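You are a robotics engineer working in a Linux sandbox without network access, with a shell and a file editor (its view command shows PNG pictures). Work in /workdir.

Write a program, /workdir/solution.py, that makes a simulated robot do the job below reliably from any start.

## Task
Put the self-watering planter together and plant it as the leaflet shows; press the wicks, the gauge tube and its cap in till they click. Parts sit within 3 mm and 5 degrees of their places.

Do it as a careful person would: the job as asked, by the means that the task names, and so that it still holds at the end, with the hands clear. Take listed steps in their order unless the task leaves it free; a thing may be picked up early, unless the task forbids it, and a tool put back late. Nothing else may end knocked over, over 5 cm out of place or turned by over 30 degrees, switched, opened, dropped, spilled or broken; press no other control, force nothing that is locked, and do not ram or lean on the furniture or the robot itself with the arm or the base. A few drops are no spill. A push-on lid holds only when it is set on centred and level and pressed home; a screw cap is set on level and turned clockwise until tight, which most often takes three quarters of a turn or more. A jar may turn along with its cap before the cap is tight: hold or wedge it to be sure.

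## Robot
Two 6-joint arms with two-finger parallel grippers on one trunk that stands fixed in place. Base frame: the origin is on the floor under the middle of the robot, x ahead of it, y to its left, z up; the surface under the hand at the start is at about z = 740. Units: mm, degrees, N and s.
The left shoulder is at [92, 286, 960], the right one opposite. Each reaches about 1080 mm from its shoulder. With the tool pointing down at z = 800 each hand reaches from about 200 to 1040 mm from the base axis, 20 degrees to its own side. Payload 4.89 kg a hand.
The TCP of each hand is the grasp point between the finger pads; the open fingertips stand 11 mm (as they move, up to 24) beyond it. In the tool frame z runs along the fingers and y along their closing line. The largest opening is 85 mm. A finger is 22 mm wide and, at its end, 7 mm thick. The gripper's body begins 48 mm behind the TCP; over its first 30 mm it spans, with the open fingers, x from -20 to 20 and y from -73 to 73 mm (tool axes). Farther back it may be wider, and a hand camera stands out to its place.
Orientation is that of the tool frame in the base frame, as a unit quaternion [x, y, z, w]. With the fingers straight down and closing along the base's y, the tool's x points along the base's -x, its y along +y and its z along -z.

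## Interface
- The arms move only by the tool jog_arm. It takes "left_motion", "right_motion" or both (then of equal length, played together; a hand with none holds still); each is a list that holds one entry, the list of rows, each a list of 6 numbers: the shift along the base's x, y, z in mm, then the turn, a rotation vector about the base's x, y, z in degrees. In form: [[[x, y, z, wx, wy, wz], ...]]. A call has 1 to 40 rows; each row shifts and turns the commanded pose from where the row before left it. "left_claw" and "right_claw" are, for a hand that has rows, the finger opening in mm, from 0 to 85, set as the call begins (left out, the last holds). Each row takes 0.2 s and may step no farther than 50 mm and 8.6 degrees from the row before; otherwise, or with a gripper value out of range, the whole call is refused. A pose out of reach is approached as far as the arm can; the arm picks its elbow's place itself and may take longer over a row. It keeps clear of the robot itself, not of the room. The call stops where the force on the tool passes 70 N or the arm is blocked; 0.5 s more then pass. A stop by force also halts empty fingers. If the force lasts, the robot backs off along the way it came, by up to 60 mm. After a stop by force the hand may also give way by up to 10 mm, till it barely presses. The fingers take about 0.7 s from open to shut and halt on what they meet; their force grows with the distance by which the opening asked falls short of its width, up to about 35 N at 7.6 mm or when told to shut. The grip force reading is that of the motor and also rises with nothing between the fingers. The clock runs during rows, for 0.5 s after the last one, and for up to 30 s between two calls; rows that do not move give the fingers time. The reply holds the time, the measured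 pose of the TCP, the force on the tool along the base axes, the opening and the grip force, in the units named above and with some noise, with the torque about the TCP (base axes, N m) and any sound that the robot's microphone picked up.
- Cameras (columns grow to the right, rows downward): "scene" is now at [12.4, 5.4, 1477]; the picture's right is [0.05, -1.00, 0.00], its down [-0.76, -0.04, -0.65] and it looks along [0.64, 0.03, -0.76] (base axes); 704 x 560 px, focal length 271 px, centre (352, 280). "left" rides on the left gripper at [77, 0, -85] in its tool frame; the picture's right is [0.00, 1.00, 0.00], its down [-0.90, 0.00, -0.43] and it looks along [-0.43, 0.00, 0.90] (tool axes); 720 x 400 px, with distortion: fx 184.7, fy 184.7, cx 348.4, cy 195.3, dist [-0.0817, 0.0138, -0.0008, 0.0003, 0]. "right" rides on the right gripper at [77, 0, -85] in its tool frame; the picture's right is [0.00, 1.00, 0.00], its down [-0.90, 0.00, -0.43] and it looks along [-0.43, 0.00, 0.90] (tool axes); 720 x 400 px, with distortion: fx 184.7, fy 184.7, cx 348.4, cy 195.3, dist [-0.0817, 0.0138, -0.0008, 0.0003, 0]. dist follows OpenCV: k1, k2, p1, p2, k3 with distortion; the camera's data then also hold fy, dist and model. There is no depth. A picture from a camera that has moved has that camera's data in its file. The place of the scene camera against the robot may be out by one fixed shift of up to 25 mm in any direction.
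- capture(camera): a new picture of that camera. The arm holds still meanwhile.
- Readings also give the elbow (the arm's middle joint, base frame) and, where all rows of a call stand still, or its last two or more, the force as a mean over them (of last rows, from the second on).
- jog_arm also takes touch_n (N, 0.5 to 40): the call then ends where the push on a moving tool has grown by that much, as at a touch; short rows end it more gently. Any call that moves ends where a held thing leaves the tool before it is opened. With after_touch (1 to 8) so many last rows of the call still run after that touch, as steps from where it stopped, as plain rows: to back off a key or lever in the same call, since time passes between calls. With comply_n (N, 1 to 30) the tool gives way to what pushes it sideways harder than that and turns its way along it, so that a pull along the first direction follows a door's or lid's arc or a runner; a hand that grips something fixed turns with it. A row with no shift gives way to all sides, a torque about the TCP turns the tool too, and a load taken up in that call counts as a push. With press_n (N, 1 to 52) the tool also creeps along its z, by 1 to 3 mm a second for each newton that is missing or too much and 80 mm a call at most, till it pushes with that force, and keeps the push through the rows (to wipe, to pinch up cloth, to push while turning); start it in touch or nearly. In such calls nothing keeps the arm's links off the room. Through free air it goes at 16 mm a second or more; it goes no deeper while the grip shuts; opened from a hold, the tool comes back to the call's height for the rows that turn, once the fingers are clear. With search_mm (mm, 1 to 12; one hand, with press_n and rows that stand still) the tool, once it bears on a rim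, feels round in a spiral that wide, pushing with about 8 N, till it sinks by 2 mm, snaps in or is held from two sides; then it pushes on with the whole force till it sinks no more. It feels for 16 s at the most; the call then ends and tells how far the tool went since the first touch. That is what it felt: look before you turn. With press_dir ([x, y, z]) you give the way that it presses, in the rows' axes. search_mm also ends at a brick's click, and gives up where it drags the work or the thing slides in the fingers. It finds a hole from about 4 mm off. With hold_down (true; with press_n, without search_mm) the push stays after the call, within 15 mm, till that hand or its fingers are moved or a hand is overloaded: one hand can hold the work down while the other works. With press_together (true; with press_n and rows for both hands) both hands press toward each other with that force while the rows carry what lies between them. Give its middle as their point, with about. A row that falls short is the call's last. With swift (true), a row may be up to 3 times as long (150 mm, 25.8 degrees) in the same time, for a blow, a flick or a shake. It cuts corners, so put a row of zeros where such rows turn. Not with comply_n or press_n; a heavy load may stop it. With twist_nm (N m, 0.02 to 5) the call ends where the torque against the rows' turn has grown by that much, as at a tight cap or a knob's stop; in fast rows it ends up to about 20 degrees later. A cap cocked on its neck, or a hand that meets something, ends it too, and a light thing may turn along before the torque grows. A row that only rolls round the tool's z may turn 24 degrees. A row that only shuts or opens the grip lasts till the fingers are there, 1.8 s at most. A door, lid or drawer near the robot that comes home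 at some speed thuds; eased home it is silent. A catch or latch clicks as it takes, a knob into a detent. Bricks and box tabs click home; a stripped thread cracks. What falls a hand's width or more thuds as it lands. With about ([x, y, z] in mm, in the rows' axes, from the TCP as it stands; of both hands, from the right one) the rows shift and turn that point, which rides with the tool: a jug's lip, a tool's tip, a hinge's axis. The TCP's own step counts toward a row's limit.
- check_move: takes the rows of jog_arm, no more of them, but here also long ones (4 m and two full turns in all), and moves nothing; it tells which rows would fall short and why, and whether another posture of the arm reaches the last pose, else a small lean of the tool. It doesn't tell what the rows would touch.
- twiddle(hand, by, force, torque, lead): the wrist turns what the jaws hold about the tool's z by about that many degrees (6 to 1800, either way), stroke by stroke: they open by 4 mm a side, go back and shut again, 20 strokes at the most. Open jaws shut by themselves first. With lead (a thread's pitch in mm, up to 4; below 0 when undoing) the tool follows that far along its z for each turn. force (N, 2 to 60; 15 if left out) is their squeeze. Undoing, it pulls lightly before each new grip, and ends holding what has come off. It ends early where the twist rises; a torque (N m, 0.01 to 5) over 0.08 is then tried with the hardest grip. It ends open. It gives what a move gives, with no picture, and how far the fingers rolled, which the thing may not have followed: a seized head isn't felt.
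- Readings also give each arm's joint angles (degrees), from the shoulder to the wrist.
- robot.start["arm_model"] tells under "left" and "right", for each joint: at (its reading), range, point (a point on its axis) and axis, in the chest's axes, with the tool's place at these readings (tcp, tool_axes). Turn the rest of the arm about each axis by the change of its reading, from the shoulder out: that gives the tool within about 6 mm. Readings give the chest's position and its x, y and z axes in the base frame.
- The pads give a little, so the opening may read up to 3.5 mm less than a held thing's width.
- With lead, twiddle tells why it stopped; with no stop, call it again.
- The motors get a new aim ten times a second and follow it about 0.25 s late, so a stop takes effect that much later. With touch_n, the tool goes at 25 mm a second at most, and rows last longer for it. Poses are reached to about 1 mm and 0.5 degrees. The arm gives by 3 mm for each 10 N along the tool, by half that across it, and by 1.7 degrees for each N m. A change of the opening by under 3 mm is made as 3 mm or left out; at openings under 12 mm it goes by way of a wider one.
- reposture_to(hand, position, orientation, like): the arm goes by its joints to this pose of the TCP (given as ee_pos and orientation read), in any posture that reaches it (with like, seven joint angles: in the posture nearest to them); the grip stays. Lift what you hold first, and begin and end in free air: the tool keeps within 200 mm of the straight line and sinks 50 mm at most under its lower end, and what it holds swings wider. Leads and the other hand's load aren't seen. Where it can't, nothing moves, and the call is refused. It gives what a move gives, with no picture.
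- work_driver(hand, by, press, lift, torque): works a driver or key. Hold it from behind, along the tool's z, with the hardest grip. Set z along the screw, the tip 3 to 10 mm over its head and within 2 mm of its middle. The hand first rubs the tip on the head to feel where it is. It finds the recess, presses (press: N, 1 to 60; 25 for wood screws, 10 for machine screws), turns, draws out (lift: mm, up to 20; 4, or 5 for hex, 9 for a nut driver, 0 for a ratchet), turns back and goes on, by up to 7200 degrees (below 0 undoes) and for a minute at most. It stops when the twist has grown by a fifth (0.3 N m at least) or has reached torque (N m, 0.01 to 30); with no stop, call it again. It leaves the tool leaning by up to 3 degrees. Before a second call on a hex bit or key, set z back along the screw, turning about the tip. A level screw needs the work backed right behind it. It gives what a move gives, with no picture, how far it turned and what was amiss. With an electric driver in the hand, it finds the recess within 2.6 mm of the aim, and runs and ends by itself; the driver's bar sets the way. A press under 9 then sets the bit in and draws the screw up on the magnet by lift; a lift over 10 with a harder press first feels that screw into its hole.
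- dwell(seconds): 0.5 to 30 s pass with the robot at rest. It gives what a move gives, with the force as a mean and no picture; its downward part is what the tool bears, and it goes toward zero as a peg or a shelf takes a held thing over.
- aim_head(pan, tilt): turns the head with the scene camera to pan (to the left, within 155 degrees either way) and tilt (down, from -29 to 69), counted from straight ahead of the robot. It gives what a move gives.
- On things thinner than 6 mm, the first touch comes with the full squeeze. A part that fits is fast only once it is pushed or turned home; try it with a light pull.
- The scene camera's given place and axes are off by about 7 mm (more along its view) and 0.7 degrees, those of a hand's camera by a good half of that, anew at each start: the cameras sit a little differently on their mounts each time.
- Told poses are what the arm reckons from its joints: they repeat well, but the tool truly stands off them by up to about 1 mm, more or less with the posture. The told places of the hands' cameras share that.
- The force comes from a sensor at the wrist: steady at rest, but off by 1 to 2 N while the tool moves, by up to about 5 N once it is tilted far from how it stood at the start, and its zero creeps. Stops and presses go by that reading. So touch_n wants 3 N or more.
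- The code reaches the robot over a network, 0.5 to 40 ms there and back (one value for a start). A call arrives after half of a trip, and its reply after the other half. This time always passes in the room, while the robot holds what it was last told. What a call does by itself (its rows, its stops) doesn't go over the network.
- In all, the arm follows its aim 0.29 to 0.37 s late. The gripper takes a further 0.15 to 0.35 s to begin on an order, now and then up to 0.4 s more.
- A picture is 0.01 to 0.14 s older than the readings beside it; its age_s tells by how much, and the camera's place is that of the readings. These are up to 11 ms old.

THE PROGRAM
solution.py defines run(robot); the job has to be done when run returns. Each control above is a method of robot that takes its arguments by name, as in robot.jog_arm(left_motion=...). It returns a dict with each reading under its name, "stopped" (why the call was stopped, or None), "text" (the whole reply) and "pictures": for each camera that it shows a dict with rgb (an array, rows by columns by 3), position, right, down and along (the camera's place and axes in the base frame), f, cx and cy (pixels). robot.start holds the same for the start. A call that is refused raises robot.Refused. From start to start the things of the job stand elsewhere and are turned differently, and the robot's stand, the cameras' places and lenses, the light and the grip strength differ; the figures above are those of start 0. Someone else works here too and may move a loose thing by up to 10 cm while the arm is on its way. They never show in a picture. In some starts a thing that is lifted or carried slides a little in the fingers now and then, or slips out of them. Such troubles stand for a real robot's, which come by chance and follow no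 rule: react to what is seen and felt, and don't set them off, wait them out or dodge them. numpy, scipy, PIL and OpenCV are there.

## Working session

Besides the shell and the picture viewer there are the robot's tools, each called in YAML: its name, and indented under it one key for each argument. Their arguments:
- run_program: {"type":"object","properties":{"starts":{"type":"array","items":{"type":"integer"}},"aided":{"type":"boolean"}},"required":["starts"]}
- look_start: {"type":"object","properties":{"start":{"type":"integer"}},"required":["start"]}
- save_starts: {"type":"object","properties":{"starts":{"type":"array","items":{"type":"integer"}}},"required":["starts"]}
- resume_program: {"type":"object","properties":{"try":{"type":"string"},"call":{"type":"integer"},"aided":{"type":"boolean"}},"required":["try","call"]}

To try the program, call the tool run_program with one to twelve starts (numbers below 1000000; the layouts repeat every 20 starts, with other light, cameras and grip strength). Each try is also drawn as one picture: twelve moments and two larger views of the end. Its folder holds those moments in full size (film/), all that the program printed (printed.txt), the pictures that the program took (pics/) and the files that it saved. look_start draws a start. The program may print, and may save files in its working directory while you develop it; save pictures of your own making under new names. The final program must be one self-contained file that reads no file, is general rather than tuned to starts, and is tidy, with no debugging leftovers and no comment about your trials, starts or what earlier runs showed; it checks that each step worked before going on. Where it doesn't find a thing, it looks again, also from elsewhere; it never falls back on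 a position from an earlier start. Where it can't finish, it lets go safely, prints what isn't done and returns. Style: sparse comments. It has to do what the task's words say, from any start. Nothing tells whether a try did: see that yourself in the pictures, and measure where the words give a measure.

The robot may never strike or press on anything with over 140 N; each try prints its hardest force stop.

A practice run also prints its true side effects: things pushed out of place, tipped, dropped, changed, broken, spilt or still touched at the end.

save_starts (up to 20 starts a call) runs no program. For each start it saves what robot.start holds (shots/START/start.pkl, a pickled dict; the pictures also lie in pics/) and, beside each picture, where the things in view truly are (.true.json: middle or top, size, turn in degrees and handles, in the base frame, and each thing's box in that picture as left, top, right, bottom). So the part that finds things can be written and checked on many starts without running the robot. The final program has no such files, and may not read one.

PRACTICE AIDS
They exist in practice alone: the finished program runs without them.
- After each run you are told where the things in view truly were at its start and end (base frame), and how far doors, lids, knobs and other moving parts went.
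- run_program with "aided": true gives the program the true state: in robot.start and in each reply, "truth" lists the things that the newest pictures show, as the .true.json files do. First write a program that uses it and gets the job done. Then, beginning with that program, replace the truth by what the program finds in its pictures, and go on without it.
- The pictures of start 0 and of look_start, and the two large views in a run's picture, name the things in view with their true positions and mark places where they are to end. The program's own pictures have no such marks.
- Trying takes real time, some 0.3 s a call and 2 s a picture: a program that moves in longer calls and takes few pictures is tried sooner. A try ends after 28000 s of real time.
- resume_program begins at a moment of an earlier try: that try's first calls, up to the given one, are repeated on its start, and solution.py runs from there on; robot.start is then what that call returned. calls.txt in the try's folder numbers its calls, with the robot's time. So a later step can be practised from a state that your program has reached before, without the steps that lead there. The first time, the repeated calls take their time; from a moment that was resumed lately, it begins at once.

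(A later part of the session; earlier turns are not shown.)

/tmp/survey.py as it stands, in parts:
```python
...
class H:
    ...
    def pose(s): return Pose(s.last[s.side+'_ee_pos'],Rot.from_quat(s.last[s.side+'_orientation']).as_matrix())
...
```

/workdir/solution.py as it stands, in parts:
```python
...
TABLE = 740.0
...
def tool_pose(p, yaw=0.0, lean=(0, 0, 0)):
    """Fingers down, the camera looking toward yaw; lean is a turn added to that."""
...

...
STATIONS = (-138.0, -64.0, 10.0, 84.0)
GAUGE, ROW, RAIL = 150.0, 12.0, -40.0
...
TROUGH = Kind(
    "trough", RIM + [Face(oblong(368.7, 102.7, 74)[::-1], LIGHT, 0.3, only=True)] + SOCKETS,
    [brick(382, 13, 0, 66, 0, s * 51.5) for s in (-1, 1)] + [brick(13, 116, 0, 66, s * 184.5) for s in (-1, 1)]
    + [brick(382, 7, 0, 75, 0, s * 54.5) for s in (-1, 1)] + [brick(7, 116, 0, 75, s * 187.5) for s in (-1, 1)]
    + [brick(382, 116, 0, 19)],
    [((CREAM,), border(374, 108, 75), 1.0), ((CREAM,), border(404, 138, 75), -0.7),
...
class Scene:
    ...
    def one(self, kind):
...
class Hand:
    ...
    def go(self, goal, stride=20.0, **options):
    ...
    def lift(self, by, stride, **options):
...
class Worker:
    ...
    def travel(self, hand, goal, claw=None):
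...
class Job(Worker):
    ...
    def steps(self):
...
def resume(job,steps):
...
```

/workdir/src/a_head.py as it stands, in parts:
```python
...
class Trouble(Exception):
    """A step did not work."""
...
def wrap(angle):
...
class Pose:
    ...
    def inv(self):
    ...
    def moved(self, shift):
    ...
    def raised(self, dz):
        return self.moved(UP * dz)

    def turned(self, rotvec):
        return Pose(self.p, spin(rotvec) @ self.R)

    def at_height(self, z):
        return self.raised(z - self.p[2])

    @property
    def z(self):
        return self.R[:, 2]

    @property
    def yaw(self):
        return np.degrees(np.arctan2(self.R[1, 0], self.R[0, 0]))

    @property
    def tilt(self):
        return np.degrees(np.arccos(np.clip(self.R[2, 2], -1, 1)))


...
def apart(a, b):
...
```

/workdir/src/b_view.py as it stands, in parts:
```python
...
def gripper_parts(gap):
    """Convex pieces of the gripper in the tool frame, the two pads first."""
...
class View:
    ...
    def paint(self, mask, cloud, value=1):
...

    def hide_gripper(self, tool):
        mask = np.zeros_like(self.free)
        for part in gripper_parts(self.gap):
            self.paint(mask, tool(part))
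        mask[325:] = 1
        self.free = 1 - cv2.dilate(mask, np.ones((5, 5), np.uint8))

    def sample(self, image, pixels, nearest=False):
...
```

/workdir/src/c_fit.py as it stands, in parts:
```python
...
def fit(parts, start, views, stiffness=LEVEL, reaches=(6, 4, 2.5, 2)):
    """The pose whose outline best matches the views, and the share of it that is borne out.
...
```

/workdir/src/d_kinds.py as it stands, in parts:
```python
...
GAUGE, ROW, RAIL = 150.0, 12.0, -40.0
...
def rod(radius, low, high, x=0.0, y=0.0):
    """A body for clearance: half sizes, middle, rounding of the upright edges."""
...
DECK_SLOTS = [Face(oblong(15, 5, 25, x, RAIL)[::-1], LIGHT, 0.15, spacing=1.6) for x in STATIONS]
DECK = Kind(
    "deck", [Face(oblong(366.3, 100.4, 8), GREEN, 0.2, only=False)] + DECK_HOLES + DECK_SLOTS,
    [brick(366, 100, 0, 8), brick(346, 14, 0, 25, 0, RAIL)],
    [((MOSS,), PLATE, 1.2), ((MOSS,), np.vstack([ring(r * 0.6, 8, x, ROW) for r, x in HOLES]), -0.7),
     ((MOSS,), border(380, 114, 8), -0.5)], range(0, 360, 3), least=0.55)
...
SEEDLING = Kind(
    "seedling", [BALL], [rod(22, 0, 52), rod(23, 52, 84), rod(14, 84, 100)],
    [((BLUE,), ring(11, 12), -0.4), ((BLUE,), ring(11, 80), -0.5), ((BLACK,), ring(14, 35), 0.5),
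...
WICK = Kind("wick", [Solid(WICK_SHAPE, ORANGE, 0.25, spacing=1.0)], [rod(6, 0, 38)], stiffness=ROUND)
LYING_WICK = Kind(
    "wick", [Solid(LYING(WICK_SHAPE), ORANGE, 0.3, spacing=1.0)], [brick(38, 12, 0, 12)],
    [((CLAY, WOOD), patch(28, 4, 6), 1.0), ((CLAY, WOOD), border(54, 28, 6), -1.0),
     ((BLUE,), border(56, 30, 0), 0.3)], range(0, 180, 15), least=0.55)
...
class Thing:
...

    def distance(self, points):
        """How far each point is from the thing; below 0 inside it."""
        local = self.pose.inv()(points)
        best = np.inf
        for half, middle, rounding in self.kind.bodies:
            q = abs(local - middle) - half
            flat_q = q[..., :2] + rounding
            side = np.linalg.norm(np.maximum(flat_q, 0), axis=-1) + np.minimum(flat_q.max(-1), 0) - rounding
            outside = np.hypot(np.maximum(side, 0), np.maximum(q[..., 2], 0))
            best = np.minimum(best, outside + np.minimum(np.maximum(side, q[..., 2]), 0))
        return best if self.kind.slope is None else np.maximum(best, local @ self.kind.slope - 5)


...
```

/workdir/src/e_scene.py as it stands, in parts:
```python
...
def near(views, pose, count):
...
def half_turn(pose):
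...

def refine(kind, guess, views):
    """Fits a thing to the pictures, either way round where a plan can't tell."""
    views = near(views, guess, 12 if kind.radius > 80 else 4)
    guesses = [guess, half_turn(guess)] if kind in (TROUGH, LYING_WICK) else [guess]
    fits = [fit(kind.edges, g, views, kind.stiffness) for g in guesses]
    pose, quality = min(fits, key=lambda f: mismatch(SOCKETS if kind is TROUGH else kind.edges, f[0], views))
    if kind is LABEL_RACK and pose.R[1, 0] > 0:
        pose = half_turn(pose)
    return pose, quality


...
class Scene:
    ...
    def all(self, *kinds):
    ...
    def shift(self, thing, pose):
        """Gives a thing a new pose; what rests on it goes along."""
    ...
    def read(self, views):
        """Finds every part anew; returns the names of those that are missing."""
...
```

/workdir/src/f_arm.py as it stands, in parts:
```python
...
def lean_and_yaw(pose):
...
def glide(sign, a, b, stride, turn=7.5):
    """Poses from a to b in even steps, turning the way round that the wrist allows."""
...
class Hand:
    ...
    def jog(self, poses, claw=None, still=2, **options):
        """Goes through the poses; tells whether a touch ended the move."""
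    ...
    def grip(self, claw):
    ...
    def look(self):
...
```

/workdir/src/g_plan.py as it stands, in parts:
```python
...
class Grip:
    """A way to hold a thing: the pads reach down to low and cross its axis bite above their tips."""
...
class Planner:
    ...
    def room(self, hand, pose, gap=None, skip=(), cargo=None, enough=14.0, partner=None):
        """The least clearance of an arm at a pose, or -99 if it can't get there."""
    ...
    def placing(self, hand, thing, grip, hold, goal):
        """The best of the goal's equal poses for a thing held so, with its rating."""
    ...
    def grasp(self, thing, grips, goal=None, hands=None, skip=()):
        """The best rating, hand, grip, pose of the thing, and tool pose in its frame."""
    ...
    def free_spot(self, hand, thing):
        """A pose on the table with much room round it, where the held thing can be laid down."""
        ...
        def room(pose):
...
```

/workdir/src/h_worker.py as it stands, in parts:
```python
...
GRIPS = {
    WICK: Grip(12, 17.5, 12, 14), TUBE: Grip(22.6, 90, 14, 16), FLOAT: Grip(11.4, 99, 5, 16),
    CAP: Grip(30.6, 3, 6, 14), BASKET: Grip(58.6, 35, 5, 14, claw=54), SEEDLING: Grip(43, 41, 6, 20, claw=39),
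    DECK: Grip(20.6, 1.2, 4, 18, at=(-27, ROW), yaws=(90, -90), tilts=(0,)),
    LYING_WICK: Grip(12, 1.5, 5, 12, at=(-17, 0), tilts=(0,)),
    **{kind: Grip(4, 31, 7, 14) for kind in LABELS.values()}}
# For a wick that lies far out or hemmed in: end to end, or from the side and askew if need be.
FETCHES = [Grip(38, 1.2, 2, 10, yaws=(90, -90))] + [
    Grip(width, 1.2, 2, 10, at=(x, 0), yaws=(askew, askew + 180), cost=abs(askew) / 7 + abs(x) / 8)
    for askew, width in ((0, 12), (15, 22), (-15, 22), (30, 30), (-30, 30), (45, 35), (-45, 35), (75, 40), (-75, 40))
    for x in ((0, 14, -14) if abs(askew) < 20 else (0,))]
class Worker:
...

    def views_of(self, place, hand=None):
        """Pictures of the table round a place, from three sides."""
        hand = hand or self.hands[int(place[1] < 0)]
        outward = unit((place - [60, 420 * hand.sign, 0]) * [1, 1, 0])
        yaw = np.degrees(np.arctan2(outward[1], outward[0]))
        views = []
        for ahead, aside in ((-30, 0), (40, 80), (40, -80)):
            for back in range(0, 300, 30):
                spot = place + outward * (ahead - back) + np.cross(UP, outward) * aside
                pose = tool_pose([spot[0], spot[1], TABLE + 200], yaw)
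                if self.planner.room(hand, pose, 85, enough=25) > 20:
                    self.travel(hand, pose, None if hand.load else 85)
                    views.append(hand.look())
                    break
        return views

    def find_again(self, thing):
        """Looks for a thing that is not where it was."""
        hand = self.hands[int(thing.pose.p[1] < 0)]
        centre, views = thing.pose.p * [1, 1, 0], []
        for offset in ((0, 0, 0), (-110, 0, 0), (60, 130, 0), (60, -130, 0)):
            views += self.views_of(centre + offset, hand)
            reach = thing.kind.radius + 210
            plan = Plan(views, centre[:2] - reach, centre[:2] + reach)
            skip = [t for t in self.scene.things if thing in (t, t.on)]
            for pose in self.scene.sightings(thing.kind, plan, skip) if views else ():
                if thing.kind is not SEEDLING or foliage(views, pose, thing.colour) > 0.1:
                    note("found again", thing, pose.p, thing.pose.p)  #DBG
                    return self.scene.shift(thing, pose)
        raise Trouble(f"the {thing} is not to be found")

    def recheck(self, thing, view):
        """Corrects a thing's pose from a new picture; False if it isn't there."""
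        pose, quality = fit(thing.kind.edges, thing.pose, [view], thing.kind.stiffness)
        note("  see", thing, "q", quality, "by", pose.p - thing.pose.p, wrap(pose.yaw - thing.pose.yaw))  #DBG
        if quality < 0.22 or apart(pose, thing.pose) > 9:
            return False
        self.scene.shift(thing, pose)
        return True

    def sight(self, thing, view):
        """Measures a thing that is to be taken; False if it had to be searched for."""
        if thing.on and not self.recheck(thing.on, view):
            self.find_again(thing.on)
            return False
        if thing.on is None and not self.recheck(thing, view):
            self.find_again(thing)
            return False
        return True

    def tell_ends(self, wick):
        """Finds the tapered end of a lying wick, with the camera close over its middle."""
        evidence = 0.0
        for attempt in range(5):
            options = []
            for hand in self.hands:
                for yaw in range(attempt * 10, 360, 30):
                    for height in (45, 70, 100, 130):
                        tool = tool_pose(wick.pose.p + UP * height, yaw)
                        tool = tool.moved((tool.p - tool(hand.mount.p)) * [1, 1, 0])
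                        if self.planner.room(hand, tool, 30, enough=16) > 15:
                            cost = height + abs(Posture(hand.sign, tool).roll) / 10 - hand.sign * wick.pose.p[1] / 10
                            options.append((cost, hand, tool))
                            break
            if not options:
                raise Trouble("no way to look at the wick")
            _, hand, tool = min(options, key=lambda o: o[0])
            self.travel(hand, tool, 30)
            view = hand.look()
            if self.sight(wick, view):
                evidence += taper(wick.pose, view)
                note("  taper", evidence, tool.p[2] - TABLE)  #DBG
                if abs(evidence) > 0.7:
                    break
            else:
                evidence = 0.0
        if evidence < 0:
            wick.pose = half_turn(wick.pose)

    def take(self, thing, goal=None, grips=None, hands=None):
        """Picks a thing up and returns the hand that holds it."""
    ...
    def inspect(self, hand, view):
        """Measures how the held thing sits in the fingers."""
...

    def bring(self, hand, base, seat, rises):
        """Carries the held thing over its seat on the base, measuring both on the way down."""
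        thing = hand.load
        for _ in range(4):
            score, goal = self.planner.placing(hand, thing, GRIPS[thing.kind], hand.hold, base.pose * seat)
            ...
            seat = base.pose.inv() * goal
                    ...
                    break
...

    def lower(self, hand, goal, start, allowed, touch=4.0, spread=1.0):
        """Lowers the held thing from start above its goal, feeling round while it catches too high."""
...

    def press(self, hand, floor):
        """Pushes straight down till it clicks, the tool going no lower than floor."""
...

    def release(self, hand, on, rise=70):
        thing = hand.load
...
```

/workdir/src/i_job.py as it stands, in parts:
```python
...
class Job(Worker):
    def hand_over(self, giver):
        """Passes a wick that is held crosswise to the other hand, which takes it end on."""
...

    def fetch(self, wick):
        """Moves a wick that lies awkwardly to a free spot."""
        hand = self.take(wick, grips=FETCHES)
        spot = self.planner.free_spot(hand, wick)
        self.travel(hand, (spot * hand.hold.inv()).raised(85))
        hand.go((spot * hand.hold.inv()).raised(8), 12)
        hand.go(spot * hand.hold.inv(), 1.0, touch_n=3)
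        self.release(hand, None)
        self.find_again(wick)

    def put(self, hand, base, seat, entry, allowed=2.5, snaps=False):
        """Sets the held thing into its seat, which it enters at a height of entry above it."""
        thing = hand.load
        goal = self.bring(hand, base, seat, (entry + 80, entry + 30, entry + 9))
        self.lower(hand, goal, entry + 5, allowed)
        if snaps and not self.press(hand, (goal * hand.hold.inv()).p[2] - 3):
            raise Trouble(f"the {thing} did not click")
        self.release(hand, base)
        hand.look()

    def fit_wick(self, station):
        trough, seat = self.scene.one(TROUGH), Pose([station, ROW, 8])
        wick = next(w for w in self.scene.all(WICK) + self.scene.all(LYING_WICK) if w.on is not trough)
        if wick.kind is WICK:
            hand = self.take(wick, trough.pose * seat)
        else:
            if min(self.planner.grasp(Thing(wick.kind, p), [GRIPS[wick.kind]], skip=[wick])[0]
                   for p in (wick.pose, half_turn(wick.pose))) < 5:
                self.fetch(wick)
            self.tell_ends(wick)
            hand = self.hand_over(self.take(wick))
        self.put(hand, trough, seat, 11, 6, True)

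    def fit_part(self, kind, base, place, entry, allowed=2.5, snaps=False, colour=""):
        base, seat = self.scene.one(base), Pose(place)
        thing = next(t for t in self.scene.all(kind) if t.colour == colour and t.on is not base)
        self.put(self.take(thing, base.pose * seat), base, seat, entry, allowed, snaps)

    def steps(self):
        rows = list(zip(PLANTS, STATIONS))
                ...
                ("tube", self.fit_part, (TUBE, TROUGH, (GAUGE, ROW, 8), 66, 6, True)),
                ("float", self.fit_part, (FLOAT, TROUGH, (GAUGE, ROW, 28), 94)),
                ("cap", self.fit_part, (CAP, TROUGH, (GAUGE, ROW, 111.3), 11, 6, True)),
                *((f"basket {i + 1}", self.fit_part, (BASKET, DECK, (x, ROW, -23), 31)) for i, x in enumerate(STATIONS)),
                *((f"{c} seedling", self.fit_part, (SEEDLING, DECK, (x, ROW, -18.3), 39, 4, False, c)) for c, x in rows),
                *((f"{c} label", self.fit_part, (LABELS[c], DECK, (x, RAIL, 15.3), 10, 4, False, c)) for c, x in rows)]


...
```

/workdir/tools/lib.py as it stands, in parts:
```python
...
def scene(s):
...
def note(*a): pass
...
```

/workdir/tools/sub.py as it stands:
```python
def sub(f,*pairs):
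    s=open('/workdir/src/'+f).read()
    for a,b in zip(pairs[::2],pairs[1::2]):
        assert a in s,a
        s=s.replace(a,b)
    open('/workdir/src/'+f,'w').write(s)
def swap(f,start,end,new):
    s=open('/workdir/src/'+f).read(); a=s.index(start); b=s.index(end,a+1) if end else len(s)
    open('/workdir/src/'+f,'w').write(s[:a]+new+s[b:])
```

View /workdir/v/a.png

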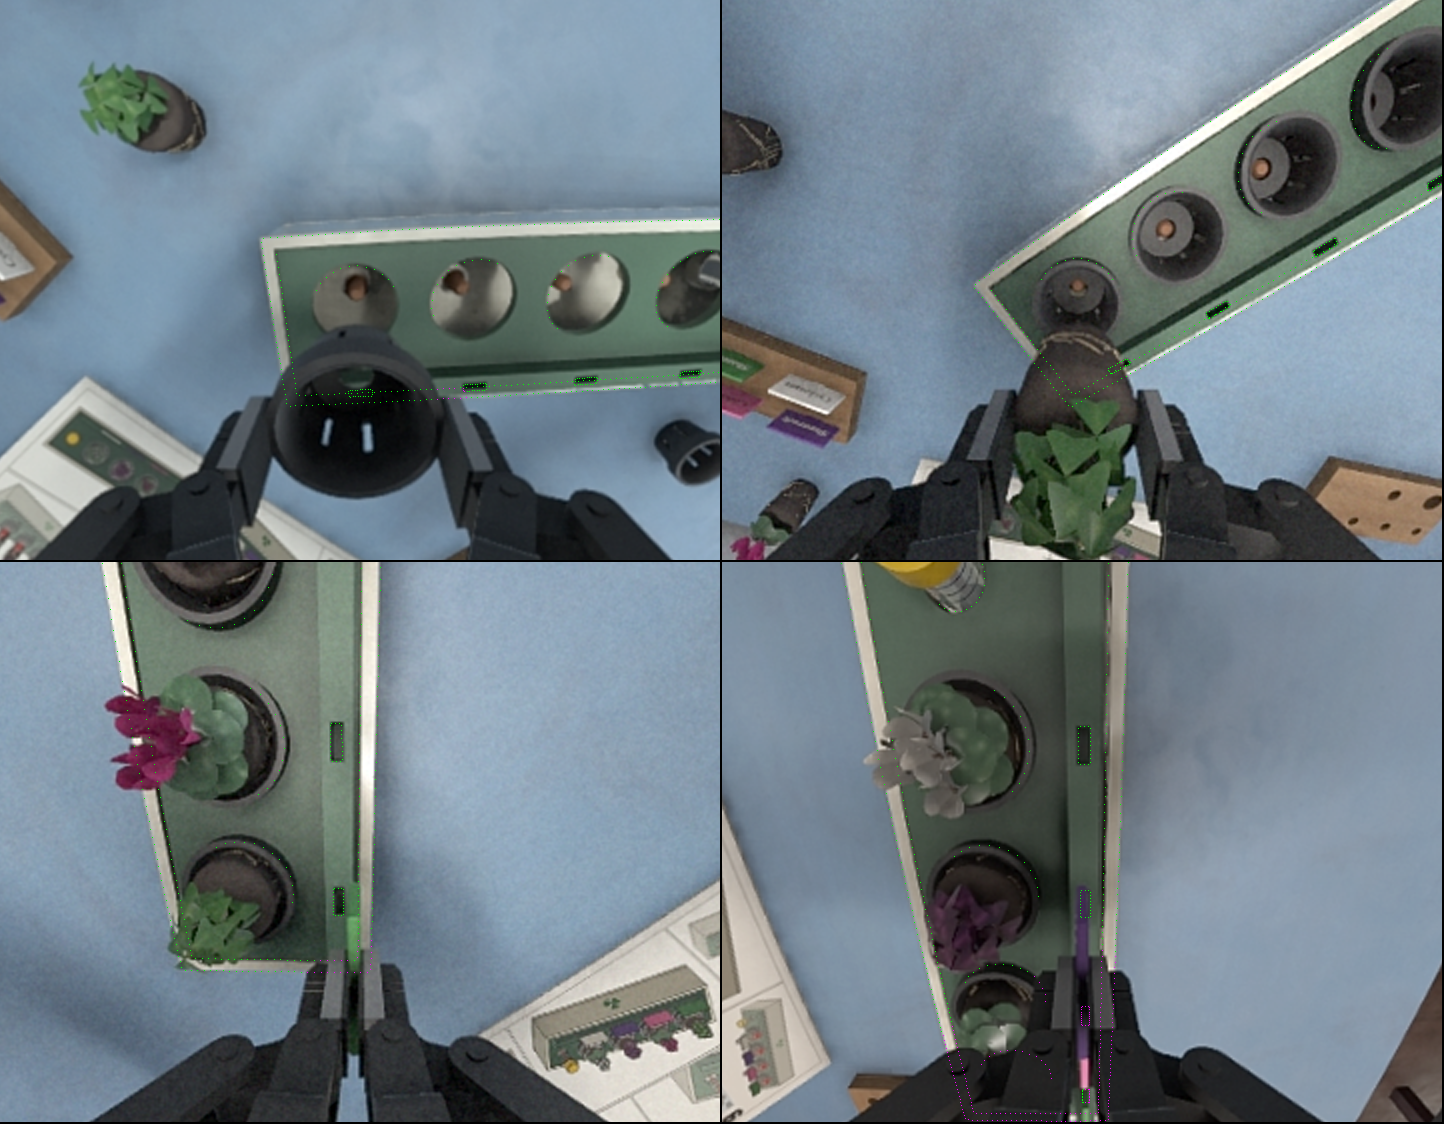

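```bash
cd /workdir; export OMP_NUM_THREADS=1 OPENBLAS_NUM_THREADS=1; tools/lg 014_start0 | grep "lower" | tail -8 | cut -c1-60 | tr '\n' ';'; python tools/build.py from=014_start0/green_label; cat >> solution.py <<'EOF'
def run(robot):
    job=Job(robot); resume(job,job.steps()); h=job.hands[1]
    tr=job.scene.one(TROUGH).pose
    job.travel(h,tool_pose(tr([STATIONS[0],ROW,260]),tr.yaw),0)
    for i in (0,1):
        out=[]
        for r in (0,12,16,19,22,25):
            p=tr([STATIONS[i],ROW-r-7,156+24])
            h.go(tool_pose(p,tr.yaw),10); t=h.lift(-52,1.5,touch_n=3); out.append((r,t,round(h.pose.p[2]-24-TABLE-47.5,1))); h.go(tool_pose(p,tr.yaw),10)
        print(i,out)
EOF
```

```text
366 lower True [-0.4 -0.4 -0.7] [0.3 -1.2 3.2];386 lower True [0.5 0.1 -1.1] [0.3 -0.1 3.1];406 lower False [0.8 -0.3 -0.7] [0.7 -0.4 2.7];427 lower False [0.2 0.3 -1.2] [0.2 0.4 2.6];447 lower False [0 0.4 -1.7] [0.5 -0.9 0.8];466 lower False [-0.4 0.2 -1.7] [0.6 -0.7 1.1];485 lower False [0.2 0.1 -1.9] [0.6 -0.6 0.8];504 lower False [-0.2 0.1 -2.8] [0.8 -0.5 0.8];call 431
```

resume_program:
  try: "014_start0"
  call: 431

```text
start 0: the program ran to its end; ended at 1004 s after 38 calls; force stops 0; side effects: none; picture: runs/015_start0/film.png
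truly, at the start (base frame, mm): stoneware trough middle [645.0, 70.0, 777.0], turned -90.0 degrees; planter deck middle [779.0, 97.0, 752.0], turned -89.0 degrees; gauge float middle [775.0, 395.0, 799.0], turned 180.0 degrees; mesh basket middle [533.0, 134.0, 762.0], turned 77.0 degrees; green shamrock seedling middle [595.0, -191.0, 790.0], turned -29.0 degrees; green plant label middle [781.0, -298.0, 769.0], turned -61.0 degrees; mesh basket middle [588.0, 318.0, 762.0], turned 172.0 degrees; pink cyclamen seedling middle [577.0, -267.0, 792.0], turned -165.0 degrees; pink plant label middle [820.0, -277.0, 769.0], turned -61.0 degrees; mesh basket middle [690.0, 363.0, 762.0], turned 29.0 degrees; purple shamrock seedling middle [471.0, -200.0, 790.0], turned 85.0 degrees; purple plant label middle [781.0, -207.0, 769.0], turned -61.0 degrees; mesh basket middle [955.0, 343.0, 762.0], turned 85.0 degrees; white cyclamen seedling middle [416.0, 25.0, 792.0], turned 166.0 degrees; white plant label middle [742.0, -229.0, 769.0], turned -61.0 degrees; clay wick middle [655.0, 436.0, 746.0], turned 44.0 degrees
truly, at the end (base frame, mm): stoneware trough middle [645.0, 70.0, 777.0], turned -90.0 degrees; planter deck middle [645.0, 70.0, 818.0], turned -90.0 degrees; mesh basket middle [658.0, 208.0, 805.0], turned 79.0 degrees; green shamrock seedling middle [660.0, 208.0, 837.0], turned -29.0 degrees; green plant label middle [781.0, -298.0, 769.0], turned -61.0 degrees; mesh basket middle [657.0, -15.0, 805.0], turned 156.0 degrees; pink cyclamen seedling middle [658.0, 133.0, 839.0], turned -119.0 degrees; pink plant label middle [820.0, -277.0, 769.0], turned -61.0 degrees; mesh basket middle [658.0, 59.0, 805.0], turned 74.0 degrees; purple shamrock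 seedling middle [656.0, 57.0, 837.0], turned 116.0 degrees; purple plant label middle [781.0, -207.0, 769.0], turned -61.0 degrees; mesh basket middle [658.0, 134.0, 805.0], turned 160.0 degrees; white cyclamen seedling middle [655.0, -13.0, 839.0], turned 150.0 degrees; white plant label middle [742.0, -229.0, 769.0], turned -61.0 degrees; gauge tube middle [657.0, -80.0, 806.0], turned 135.0 degrees; gauge cap middle [657.0, -80.0, 860.0], turned 150.0 degrees
0 [(0, True, np.float64(96.5)), (12, True, np.float64(91.0)), (16, True, np.float64(82.9)), (19, False, np.float64(55.8)), (22, False, np.float64(55.6)), (25, False, np.float64(56.2))]
1 [(0, True, np.float64(101.3)), (12, True, np.float64(96.0)), (16, True, np.float64(95.4)), (19, True, np.float64(89.4)), (22, True, np.float64(59.0)), (25, True, np.float64(57.6))]
```

```bash
cd /workdir; export OMP_NUM_THREADS=1 OPENBLAS_NUM_THREADS=1
cat > /tmp/e.py <<'EOF'
exec(open('/workdir/tools/sub.py').read())
sub('d_kinds.py','[rod(22, 0, 52), rod(23, 52, 84), rod(14, 84, 100)]','[rod(22, 0, 52), rod(23, 52, 86), rod(17, 86, 100)]')
sub('b_view.py','''    def hide_gripper(self, tool):
        mask = np.zeros_like(self.free)
        for part in gripper_parts(self.gap):
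            self.paint(mask, tool(part))
        mask[325:] = 1
        self.free = 1 - cv2.dilate(mask, np.ones((5, 5), np.uint8))
''','''    def hide(self, *clouds):
        mask = np.zeros_like(self.free)
        for cloud in clouds:
            self.paint(mask, cloud)
        self.free &= 1 - cv2.dilate(mask, np.ones((5, 5), np.uint8))

    def hide_gripper(self, tool):
        self.hide(*map(tool, gripper_parts(self.gap)))
        self.free[323:] = 0
''')
sub('e_scene.py','''def refine(kind, guess, views):
    """Fits a thing to the pictures, either way round where a plan can't tell."""
    views = near(views, guess, 12 if kind.radius > 80 else 4)
    guesses = [guess, half_turn(guess)] if kind in (TROUGH, LYING_WICK) else [guess]
''','''def refine(kind, guess, views):
    """Fits a thing to the pictures, either way round where a plan can't tell."""
    views = near(views, guess, 12 if kind.radius > 80 else 4)
    guesses = [guess, half_turn(guess)] if kind in (TROUGH, LYING_WICK) else [guess]
''')
sub('h_worker.py','kind: Grip(4, 31, 7, 14)','kind: Grip(4, 35, 4.5, 14)',
'hand = self.hands[int(thing.pose.p[1] < 0)]\n        centre','hand = max(self.hands, key=lambda h: (h.load is not None, h.sign * thing.pose.p[1]))\n        centre',
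'''                    note("found again", thing, pose.p, thing.pose.p)  #DBG
''','''                    if thing.kind is TROUGH and abs(wrap(pose.yaw - thing.pose.yaw)) > 90:
                        pose = half_turn(pose)
                    note("found again", thing, pose.p, thing.pose.p, wrap(pose.yaw - thing.pose.yaw))  #DBG
''',
'''skip = [t for t in self.scene.things if thing in (t, t.on)]''','''skip = [t for t in self.scene.things if t.root is thing or t is hand.load]''',
'''        hand = hand or self.hands[int(place[1] < 0)]
''','','def views_of(self, place, hand=None):','def views_of(self, place, hand):',
'TABLE + 200], yaw)','TABLE + (290 if hand.load else 200)], yaw)')
sub('d_kinds.py','''    def distance(self, points):''','''    @property
    def root(self):
        return self.on.root if self.on else self

    def distance(self, points):''')
swap('h_worker.py','    def recheck(self','    def tell_ends','''    def sight(self, thing, view):
        """Corrects the pose of a thing, or of what it rests on; False if that had to be searched for."""
        root = thing.root
        firm = np.maximum(root.kind.stiffness, [3, 3, 0, 0, 0, 3 * np.radians(root.kind.radius) ** 2])
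        pose, quality = fit(root.kind.edges, root.pose, [view], firm)
        note("  see", root, "q", quality, "by", pose.p - root.pose.p, wrap(pose.yaw - root.pose.yaw))  #DBG
        if quality < 0.25 or apart(pose, root.pose) > 9:
            self.find_again(root)
            return False
        self.scene.shift(root, pose)
        if thing.kind is DECK and thing.on:
            pose, quality = fit(DECK_SLOTS, thing.pose, [view], (3, 3, 1e6, 1e8, 1e8, 1e8), (2.5, 2))
            note("~ slots", quality, root.pose.inv()(pose.p))  #DBG
            if quality > 0.4 and apart(pose, root.pose) < 2.2:
                self.scene.shift(thing, pose)
        return True

''')
swap('h_worker.py','    def bring(self','    def lower','''    def bring(self, hand, base, seat, entry):
        """Carries the held thing over its seat on the base, measuring both on the way down."""
        thing = hand.load
        for _ in range(4):
            score, goal = self.planner.placing(hand, thing, GRIPS[thing.kind], hand.hold, base.pose * seat)
            note("bring", thing, "score", score, lean_and_yaw(goal * hand.hold.inv()))  #DBG
            seat = base.pose.inv() * goal
            tool = (goal * hand.hold.inv()).raised(entry + 75)
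            aside = tool.moved(tool.R @ [-60 if thing.kind is DECK else -30, 10, 0] * [1, 1, 0])
            free = self.planner.room(hand, aside, None, [thing], hand.hold(thing.kind.cloud)) > 8
            self.travel(hand, aside if free else tool)
            for rise in (entry + 75, entry + 30, entry + 9)[thing.kind is not DECK:]:
                view = hand.look()
                self.inspect(hand, view)
                view.hide(hand.pose(hand.hold(thing.kind.cloud)))
                if not self.sight(base, view):
                    break
                tool = (base.pose * seat * hand.hold.inv()).raised(rise)
                over = glide(hand.sign, hand.pose, tool.at_height(hand.pose.p[2] - 5), 10)
                hand.jog(over + glide(hand.sign, over[-1], tool, 8), still=3)
            else:
                return base.pose * seat
        raise Trouble(f"could not bring the {thing} to the {base}")

''')
swap('h_worker.py','    def release(self','','''    def push_home(self, hand, thing):
        """Presses on the top of a thing with the fingertips."""
        gap = 0 if thing.kind is WICK else 7
        _, hand, _, pose, tool = self.planner.grasp(thing, [Grip(gap, thing.kind.height, 0, 0)], hands=[hand])
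        self.travel(hand, (pose * tool).raised(50), gap)
        hand.go((pose * tool).raised(12), 8, still=3)
        hand.clicked = False
        hand.go((pose * tool).raised(-3), 1.0, touch_n=4)
        note("push", (pose * tool).inv()(hand.pose.p), hand.force)  #DBG
        clicked = self.press(hand, (pose * tool).p[2] - 4)
        hand.lift(60, 10)
        return clicked

    def release(self, hand, rise=70):
        thing, hand.load = hand.load, None
        hand.grip(hand.gap + 8)
        hand.lift(15, 4, still=0)
        hand.lift(rise - 15, 15, still=3)
''')
swap('i_job.py','    def fetch(self','    def fit_part','''    def fetch(self, wick):
        """Moves a wick that lies awkwardly to a free spot."""
        hand = self.take(wick, grips=FETCHES)
        spot = self.planner.free_spot(hand, wick)
        self.travel(hand, (spot * hand.hold.inv()).raised(85))
        hand.go((spot * hand.hold.inv()).raised(8), 12)
        hand.go(spot * hand.hold.inv(), 1.0, touch_n=3)
        wick.pose = spot
        self.release(hand)
        self.find_again(wick)

    def put(self, hand, base, seat, entry, allowed=2.5, snaps=False, drop=0.0):
        """Sets the held thing into its seat. It enters at entry above that, and is let go at drop."""
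        thing = hand.load
        goal = self.bring(hand, base, seat.raised(drop), entry - drop)
        self.lower(hand, goal, entry - drop + 5, allowed)
        clicked = not snaps or self.press(hand, (goal * hand.hold.inv()).p[2] - 2.5)
        thing.pose, thing.on = goal.raised(-drop), base
        self.release(hand)
        if not (clicked or self.push_home(hand, thing)):
            raise Trouble(f"the {thing} did not click")
        hand.look()

    def fit_wick(self, station):
        trough, seat = self.scene.one(TROUGH), Pose([station, ROW, 8])
        wick = next(w for w in self.scene.all(WICK) + self.scene.all(LYING_WICK) if w.on is not trough)
        if wick.kind is WICK:
            hand = self.take(wick, trough.pose * seat)
        else:
            for _ in range(3):
                if self.tell_ends(wick) and self.planner.grasp(wick, [GRIPS[wick.kind]])[0] > 5:
                    break
                self.fetch(wick)
            hand = self.hand_over(self.take(wick))
        self.put(hand, trough, seat, 11, 6, True)

''')
sub('i_job.py','allowed=2.5, snaps=False, colour=""):','allowed=2.5, snaps=False, drop=0.0, colour=""):','entry, allowed, snaps)\n\n    def steps','entry, allowed, snaps, drop)\n\n    def steps',
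'(GAUGE, ROW, 28), 94','(GAUGE, ROW, 8), 114, 2.5, False, 20','39, 4, False, c','39, 3, False, 0, c','(x, RAIL, 15.3), 10, 4, False, c','(x, RAIL, 11), 14, 4, False, 4.5, c')
sub('h_worker.py','''                raise Trouble("no way to look at the wick")''','''                return False''','''                if abs(evidence) > 0.7:
                    break
            else:
                evidence = 0.0
        if evidence < 0:
            wick.pose = half_turn(wick.pose)
''','''                if abs(evidence) > 0.7:
                    wick.pose = wick.pose if evidence > 0 else half_turn(wick.pose)
                    return True
            else:
                evidence = 0.0
        return False
''','''                    if thing.kind is TROUGH and abs''','''                    if thing.kind in (TROUGH, LYING_WICK) and abs''')
EOF
python /tmp/e.py; python tools/build.py
```

```text
(no output)
```

run_program:
  starts: [4,5,6,7,8,9]
  aided: true

```text
start 4: the program ran to its end; ended at 1131 s after 549 calls; force stops 0; side effects: none; picture: runs/016_start4/film.png
truly, at the start (base frame, mm): stoneware trough middle [464.0, 145.0, 777.0], turned 179.0 degrees; planter deck middle [462.0, -90.0, 752.0], turned 1.0 degrees; gauge float middle [722.0, 353.0, 799.0], turned 179.0 degrees; mesh basket middle [872.0, 419.0, 762.0], turned -110.0 degrees; green shamrock seedling middle [677.0, -277.0, 790.0], turned 55.0 degrees; green plant label middle [786.0, -336.0, 769.0], turned -104.0 degrees; mesh basket middle [703.0, -10.0, 762.0], turned 0.0 degrees; pink cyclamen seedling middle [584.0, -208.0, 792.0], turned 152.0 degrees; pink plant label middle [828.0, -347.0, 769.0], turned -104.0 degrees; mesh basket middle [418.0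, 277.0, 762.0], turned 0.0 degrees; purple shamrock seedling middle [600.0, -319.0, 790.0], turned -128.0 degrees; purple plant label middle [848.0, -269.0, 769.0], turned -104.0 degrees; mesh basket middle [639.0, 314.0, 762.0], turned -174.0 degrees; white cyclamen seedling middle [422.0, -271.0, 792.0], turned 10.0 degrees; white plant label middle [805.0, -258.0, 769.0], turned -104.0 degrees; clay wick middle [773.0, 427.0, 764.0], turned 179.0 degrees
truly, at the end (base frame, mm): stoneware trough middle [464.0, 145.0, 777.0], turned 179.0 degrees; planter deck middle [464.0, 145.0, 818.0], turned 179.0 degrees; mesh basket middle [603.0, 131.0, 805.0], turned 176.0 degrees; green shamrock seedling middle [602.0, 131.0, 837.0], turned 85.0 degrees; green plant label middle [603.0, 183.0, 839.0], turned 179.0 degrees; mesh basket middle [455.0, 134.0, 805.0], turned 30.0 degrees; pink cyclamen seedling middle [528.0, 133.0, 839.0], turned -178.0 degrees; pink plant label middle [528.0, 185.0, 839.0], turned 179.0 degrees; mesh basket middle [380.0, 134.0, 805.0], turned 45.0 degrees; purple shamrock seedling middle [455.0, 134.0, 837.0], turned -83.0 degrees; purple plant label middle [454.0, 185.0, 839.0], turned 180.0 degrees; mesh basket middle [529.0, 132.0, 805.0], turned 141.0 degrees; white cyclamen seedling middle [380.0, 134.0, 839.0], turned 56.0 degrees; white plant label middle [381.0, 186.0, 839.0], turned 179.0 degrees; clay wick middle [380.0, 134.0, 767.0], turned 64.0 degrees; gauge tube middle [314.0, 135.0, 806.0], turned 134.0 degrees

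start 5: the program ran to its end; ended at 528 s after 262 calls; force stops 0; side effects: sw float is still touched; picture: runs/016_start5/film.png
truly, at the start (base frame, mm): stoneware trough middle [658.0, -10.0, 777.0], turned -89.0 degrees; planter deck middle [787.0, -30.0, 752.0], turned -90.0 degrees; gauge float middle [775.0, 295.0, 799.0], turned 180.0 degrees; mesh basket middle [625.0, 243.0, 762.0], turned -3.0 degrees; green shamrock seedling middle [520.0, -133.0, 790.0], turned -120.0 degrees; green plant label middle [802.0, -381.0, 769.0], turned -82.0 degrees; mesh basket middle [479.0, 306.0, 762.0], turned 168.0 degrees; pink cyclamen seedling middle [634.0, -322.0, 792.0], turned 68.0 degrees; pink plant label middle [846.0, -374.0, 769.0], turned -82.0 degrees; mesh basket middle [915.0, 284.0, 762.0], turned -165.0 degrees; purple shamrock seedling middle [435.0, -359.0, 790.0], turned -50.0 degrees; purple plant label middle [834.0, -295.0, 769.0], turned -82.0 degrees; mesh basket middle [491.0, 3.0, 762.0], turned 17.0 degrees; white cyclamen seedling middle [700.0, -395.0, 792.0], turned -166.0 degrees; white plant label middle [791.0, -301.0, 769.0], turned -82.0 degrees; clay wick middle [825.0, 370.0, 764.0], turned 180.0 degrees
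truly, at the end (base frame, mm): stoneware trough middle [658.0, -10.0, 777.0], turned -89.0 degrees; planter deck middle [658.0, -10.0, 818.0], turned -88.0 degrees; gauge float middle [775.0, 295.0, 884.0], turned 180.0 degrees; mesh basket middle [597.0, 316.0, 762.0], turned -2.0 degrees; green shamrock seedling middle [520.0, -133.0, 790.0], turned -120.0 degrees; green plant label middle [802.0, -381.0, 769.0], turned -82.0 degrees; mesh basket middle [479.0, 306.0, 762.0], turned 168.0 degrees; pink cyclamen seedling middle [634.0, -322.0, 792.0], turned 68.0 degrees; pink plant label middle [846.0, -374.0, 769.0], turned -82.0 degrees; mesh basket middle [915.0, 284.0, 762.0], turned -165.0 degrees; purple shamrock seedling middle [435.0, -359.0, 790.0], turned -50.0 degrees; purple plant label middle [834.0, -295.0, 769.0], turned -82.0 degrees; mesh basket middle [491.0, 3.0, 762.0], turned 17.0 degrees; white cyclamen seedling middle [700.0, -395.0, 792.0], turned -166.0 degrees; white plant label middle [791.0, -301.0, 769.0], turned -82.0 degrees; clay wick middle [667.0, 129.0, 767.0], turned 17.0 degrees
Stopped: no free way for the left hand. Not done: float, cap, basket 1, basket 2, basket 3, basket 4, green seedling, pink seedling, purple seedling, white seedling, green label, pink label, purple label, white label

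start 6: the program ran to its end; ended at 1016 s after 500 calls; force stops 0; side effects: none; picture: runs/016_start6/film.png
truly, at the start (base frame, mm): stoneware trough middle [514.0, -45.0, 777.0], turned 171.0 degrees; planter deck middle [787.0, 20.0, 752.0], turned -90.0 degrees; gauge float middle [809.0, 335.0, 799.0], turned -154.0 degrees; mesh basket middle [562.0, 324.0, 762.0], turned -63.0 degrees; green shamrock seedling middle [723.0, -229.0, 790.0], turned -174.0 degrees; green plant label middle [814.0, -352.0, 769.0], turned -94.0 degrees; mesh basket middle [660.0, 114.0, 762.0], turned -13.0 degrees; pink cyclamen seedling middle [486.0, -341.0, 792.0], turned -33.0 degrees; pink plant label middle [858.0, -355.0, 769.0], turned -94.0 degrees; mesh basket middle [459.0, 308.0, 762.0], turned 127.0 degrees; purple shamrock seedling middle [633.0, -233.0, 790.0], turned 61.0 degrees; purple plant label middle [863.0, -275.0, 769.0], turned -94.0 degrees; mesh basket middle [670.0, 324.0, 762.0], turned 171.0 degrees; white cyclamen seedling middle [665.0, -335.0, 792.0], turned 119.0 degrees; white plant label middle [819.0, -272.0, 769.0], turned -94.0 degrees; clay wick middle [822.0, 424.0, 764.0], turned -154.0 degrees
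truly, at the end (base frame, mm): stoneware trough middle [514.0, -46.0, 777.0], turned 171.0 degrees; planter deck middle [513.0, -46.0, 818.0], turned 171.0 degrees; gauge float middle [364.0, -35.0, 802.0], turned 158.0 degrees; mesh basket middle [575.0, -68.0, 805.0], turned -123.0 degrees; green shamrock seedling middle [647.0, -80.0, 837.0], turned -159.0 degrees; green plant label middle [656.0, -28.0, 839.0], turned 170.0 degrees; mesh basket middle [502.0, -57.0, 805.0], turned -58.0 degrees; pink cyclamen seedling middle [575.0, -70.0, 839.0], turned -17.0 degrees; pink plant label middle [583.0, -16.0, 839.0], turned 171.0 degrees; mesh basket middle [428.0, -45.0, 805.0], turned 67.0 degrees; purple shamrock seedling middle [499.0, -57.0, 837.0], turned 91.0 degrees; purple plant label middle [510.0, -6.0, 839.0], turned 172.0 degrees; mesh basket middle [648.0, -80.0, 805.0], turned 96.0 degrees; white cyclamen seedling middle [428.0, -44.0, 839.0], turned 149.0 degrees; white plant label middle [436.0, 6.0, 839.0], turned 171.0 degrees; clay wick middle [429.0, -44.0, 767.0], turned 74.0 degrees

start 7: the program ran to its end; ended at 1059 s after 508 calls; force stops 0; side effects: none; picture: runs/016_start7/film.png
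truly, at the start (base frame, mm): stoneware trough middle [651.0, 45.0, 777.0], turned -87.0 degrees; planter deck middle [787.0, 70.0, 752.0], turned -90.0 degrees; gauge float middle [720.0, 408.0, 799.0], turned 177.0 degrees; mesh basket middle [497.0, 236.0, 762.0], turned 172.0 degrees; green shamrock seedling middle [547.0, -326.0, 790.0], turned 88.0 degrees; green plant label middle [774.0, -284.0, 769.0], turned -92.0 degrees; mesh basket middle [588.0, 369.0, 762.0], turned 114.0 degrees; pink cyclamen seedling middle [480.0, 27.0, 792.0], turned -95.0 degrees; pink plant label middle [818.0, -285.0, 769.0], turned -92.0 degrees; mesh basket middle [468.0, 135.0, 762.0], turned -17.0 degrees; purple shamrock seedling middle [467.0, -130.0, 790.0], turned -131.0 degrees; purple plant label middle [821.0, -205.0, 769.0], turned -92.0 degrees; mesh basket middle [386.0, 320.0, 762.0], turned 61.0 degrees; white cyclamen seedling middle [714.0, -297.0, 792.0], turned -179.0 degrees; white plant label middle [777.0, -204.0, 769.0], turned -92.0 degrees; clay wick middle [774.0, 480.0, 764.0], turned 177.0 degrees
truly, at the end (base frame, mm): stoneware trough middle [651.0, 45.0, 777.0], turned -87.0 degrees; planter deck middle [651.0, 45.0, 818.0], turned -87.0 degrees; mesh basket middle [668.0, -38.0, 805.0], turned -143.0 degrees; green shamrock seedling middle [656.0, 184.0, 837.0], turned 118.0 degrees; green plant label middle [604.0, 181.0, 839.0], turned -87.0 degrees; mesh basket middle [657.0, 184.0, 805.0], turned 84.0 degrees; pink cyclamen seedling middle [661.0, 110.0, 839.0], turned -79.0 degrees; pink plant label middle [608.0, 108.0, 839.0], turned -87.0 degrees; mesh basket middle [661.0, 111.0, 805.0], turned 43.0 degrees; purple shamrock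 seedling middle [665.0, 35.0, 837.0], turned -100.0 degrees; purple plant label middle [612.0, 34.0, 839.0], turned -87.0 degrees; mesh basket middle [664.0, 36.0, 805.0], turned 31.0 degrees; white cyclamen seedling middle [665.0, -37.0, 839.0], turned -133.0 degrees; white plant label middle [616.0, -41.0, 839.0], turned -86.0 degrees; clay wick middle [667.0, -38.0, 767.0], turned 12.0 degrees; gauge tube middle [671.0, -104.0, 806.0], turned 132.0 degrees

start 8: the program ran to its end; ended at 376 s after 191 calls; force stops 0; side effects: none; picture: runs/016_start8/film.png
truly, at the start (base frame, mm): stoneware trough middle [702.0, 22.0, 777.0], turned -92.0 degrees; planter deck middle [835.0, 11.0, 752.0], turned -89.0 degrees; gauge float middle [820.0, 354.0, 799.0], turned 173.0 degrees; mesh basket middle [496.0, 293.0, 762.0], turned -128.0 degrees; green shamrock seedling middle [971.0, -243.0, 790.0], turned -157.0 degrees; green plant label middle [842.0, -327.0, 769.0], turned -92.0 degrees; mesh basket middle [495.0, 87.0, 762.0], turned -97.0 degrees; pink cyclamen seedling middle [583.0, -187.0, 792.0], turned -94.0 degrees; pink plant label middle [886.0, -329.0, 769.0], turned -92.0 degrees; mesh basket middle [710.0, 267.0, 762.0], turned 177.0 degrees; purple shamrock seedling middle [651.0, -299.0, 790.0], turned -80.0 degrees; purple plant label middle [889.0, -249.0, 769.0], turned -92.0 degrees; mesh basket middle [705.0, 355.0, 762.0], turned 93.0 degrees; white cyclamen seedling middle [751.0, -362.0, 792.0], turned -14.0 degrees; white plant label middle [845.0, -247.0, 769.0], turned -92.0 degrees; clay wick middle [878.0, 423.0, 764.0], turned 173.0 degrees
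truly, at the end (base frame, mm): stoneware trough middle [702.0, 22.0, 777.0], turned -92.0 degrees; planter deck middle [835.0, 11.0, 752.0], turned -89.0 degrees; gauge float middle [820.0, 354.0, 799.0], turned 173.0 degrees; mesh basket middle [496.0, 293.0, 762.0], turned -128.0 degrees; green shamrock seedling middle [971.0, -243.0, 790.0], turned -157.0 degrees; green plant label middle [842.0, -327.0, 769.0], turned -92.0 degrees; mesh basket middle [495.0, 87.0, 762.0], turned -97.0 degrees; pink cyclamen seedling middle [583.0, -187.0, 792.0], turned -94.0 degrees; pink plant label middle [886.0, -329.0, 769.0], turned -92.0 degrees; mesh basket middle [710.0, 267.0, 762.0], turned 177.0 degrees; purple shamrock seedling middle [651.0, -299.0, 790.0], turned -80.0 degrees; purple plant label middle [889.0, -249.0, 769.0], turned -92.0 degrees; mesh basket middle [705.0, 355.0, 762.0], turned 93.0 degrees; white cyclamen seedling middle [751.0, -362.0, 792.0], turned -14.0 degrees; white plant label middle [845.0, -247.0, 769.0], turned -92.0 degrees; clay wick middle [719.0, 159.0, 767.0], turned -34.0 degrees
Stopped: the left hand stopped: stopped in row 21 (left hand): the held thing left the tool; the commanded pose is now the measured one. Not done: wick 4, deck, tube, float, cap, basket 1, basket 2, basket 3, basket 4, green seedling, pink seedling, purple seedling, white seedling, green label, pink label, purple label, white label

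start 9: the program ran to its end; ended at 1124 s after 568 calls; force stops 0; side effects: none; picture: runs/016_start9/film.png
truly, at the start (base frame, mm): stoneware trough middle [595.0, 20.0, 777.0], turned -90.0 degrees; planter deck middle [732.0, 3.0, 752.0], turned -90.0 degrees; gauge float middle [725.0, 345.0, 799.0], turned 180.0 degrees; mesh basket middle [449.0, 178.0, 762.0], turned -43.0 degrees; green shamrock seedling middle [488.0, -50.0, 790.0], turned 102.0 degrees; green plant label middle [673.0, -324.0, 769.0], turned -116.0 degrees; mesh basket middle [506.0, 336.0, 762.0], turned -12.0 degrees; pink cyclamen seedling middle [417.0, -200.0, 792.0], turned -110.0 degrees; pink plant label middle [712.0, -344.0, 769.0], turned -116.0 degrees; mesh basket middle [868.0, 343.0, 762.0], turned 11.0 degrees; purple shamrock seedling middle [497.0, -312.0, 790.0], turned 66.0 degrees; purple plant label middle [748.0, -272.0, 769.0], turned -116.0 degrees; mesh basket middle [640.0, 397.0, 762.0], turned 150.0 degrees; white cyclamen seedling middle [862.0, -307.0, 792.0], turned 111.0 degrees; white plant label middle [708.0, -252.0, 769.0], turned -116.0 degrees; clay wick middle [775.0, 420.0, 764.0], turned 180.0 degrees
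truly, at the end (base frame, mm): stoneware trough middle [595.0, 20.0, 777.0], turned -90.0 degrees; planter deck middle [595.0, 19.0, 818.0], turned -90.0 degrees; gauge float middle [607.0, -131.0, 802.0], turned 150.0 degrees; mesh basket middle [607.0, 9.0, 805.0], turned -73.0 degrees; green shamrock seedling middle [606.0, 157.0, 837.0], turned 102.0 degrees; green plant label middle [555.0, 157.0, 839.0], turned -90.0 degrees; mesh basket middle [606.0, -65.0, 805.0], turned 33.0 degrees; pink cyclamen seedling middle [607.0, 82.0, 839.0], turned -77.0 degrees; pink plant label middle [554.0, 84.0, 839.0], turned -90.0 degrees; mesh basket middle [607.0, 157.0, 805.0], turned -3.0 degrees; purple shamrock seedling middle [606.0, 8.0, 837.0], turned 111.0 degrees; purple plant label middle [555.0, 10.0, 839.0], turned -90.0 degrees; mesh basket middle [607.0, 84.0, 805.0], turned 90.0 degrees; white cyclamen seedling middle [604.0, -64.0, 839.0], turned 156.0 degrees; white plant label middle [555.0, -65.0, 839.0], turned -90.0 degrees; clay wick middle [607.0, -64.0, 767.0], turned -27.0 degrees
```

```bash
cd /workdir; N=14 python tools/odd.py 016
```

```text
# 016_start4 calls 549 snap 17 16 16 16 14 22 
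   [wick 3] 121 found again wick [545.1 410.7 740] [542 410 740] -0.46
   123 take wick [544.9 410.9 740] left score 13.02 yaw [0 0 0] -75.44
   [wick 4] 183 found again wick [542.4 408.6 740] [542 410 740] 0.40
   185 take wick [542.5 408.5 740] left score 14.00 yaw [0 0 0] 15.14
   [float] 268 take float [721.7 353.3 745] left score -29.63 yaw [0 0 0] 0.00
# 016_start5 calls 262 snap 17 14 14 15 18 Stopped: no free way for the left hand. Not done: float, cap, basket 1, basket 2, basket 3, basket 4, green seedling, pink seedling, purple seedling, white seed
   [wick 2] 65 T off basket [624.4 243.1 762] [-27.4 72.9 0] tilt 0
   [wick 4] 147 take wick [922 206.5 740] left score 2.10 yaw [-12 0.1 0] -90.42
   167 found again wick [485.7 170 740] [485 170 740] -45.30
   169 take wick [485.5 169.9 740] left score 14.00 yaw [0 0 0] -14.67
   [float] 254 take float [774.9 294.5 745] left score -29.65 yaw [0 0 0] 0.00
# 016_start6 calls 500 snap 14 15 12 12 12 21 
   [float] 221 take float [809.8 334.7 745] left score -29.64 yaw [0 0 0] 0.00
# 016_start7 calls 508 snap 15 14 19 15 20 20 
   [float] 228 take float [720 407.6 745] left score -29.62 yaw [0 0 0] 15.00
   [pink seedling] 382 T held pink seedling [0 0.3 -1.7] tilt 4 yaw -123.01
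   384 T held pink seedling [0 0.6 -1.8] tilt 4 yaw -123.01
   [white seedling] 422 T held white seedling [0.5 -0.4 -0.8] tilt 3 yaw -178.80
   [green label] 442 T held green label [0.5 0.9 -3.9] tilt 0 yaw -0.15
   444 T held green label [1.1 0.5 -3.8] tilt 0 yaw -0.15
# 016_start8 calls 191 snap 15 17 14 Stopped: the left hand stopped: stopped in row 21 (left hand): the held thing left the tool; the commanded pose is now the measured one. Not done: wick 4, deck,
   [wick 2] 81 found again wick [551.6 424.5 740] [551 425 740] -0.03
   83 take wick [551.4 424.3 740] left score 13.99 yaw [0 0 0] 15.25
   [wick 3] 142 found again wick [555.2 422.4 740] [551 425 740] 15.53
   144 take wick [554.3 422.4 740] left score 13.99 yaw [0 0 0] 15.33
   [wick 4] 191 ! stopped in row 21 (left hand): the held thing left the tool heard: thud stopped in row 21 (left hand): the held thing left the tool
# 016_start9 calls 568 snap 17 15 16 15 15 22 
   [wick 3] 122 found again wick [545.7 486.4 740] [542 485 740] -0.65
   124 take wick [545.9 486.2 740] left score 13.04 yaw [0 0 0] -60.35
   [wick 4] 184 found again wick [543.7 482.9 740] [542 485 740] -0.12
   186 take wick [543.8 482.9 740] left score 13.93 yaw [0 0 0] 29.91
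   [float] 270 take float [724.7 344.8 745] left score -29.66 yaw [0 0 0] 0.00
   [cap] 309 lower True [0.9 -0.8 7.9] [-1.1 -1.6 1.3]
   312 lower True [0.7 -0.1 9] [-0.1 -2.6 2.2]
   318 lower True [-0.1 -0.7 8.5] [-0.4 -0.8 0.8]
```

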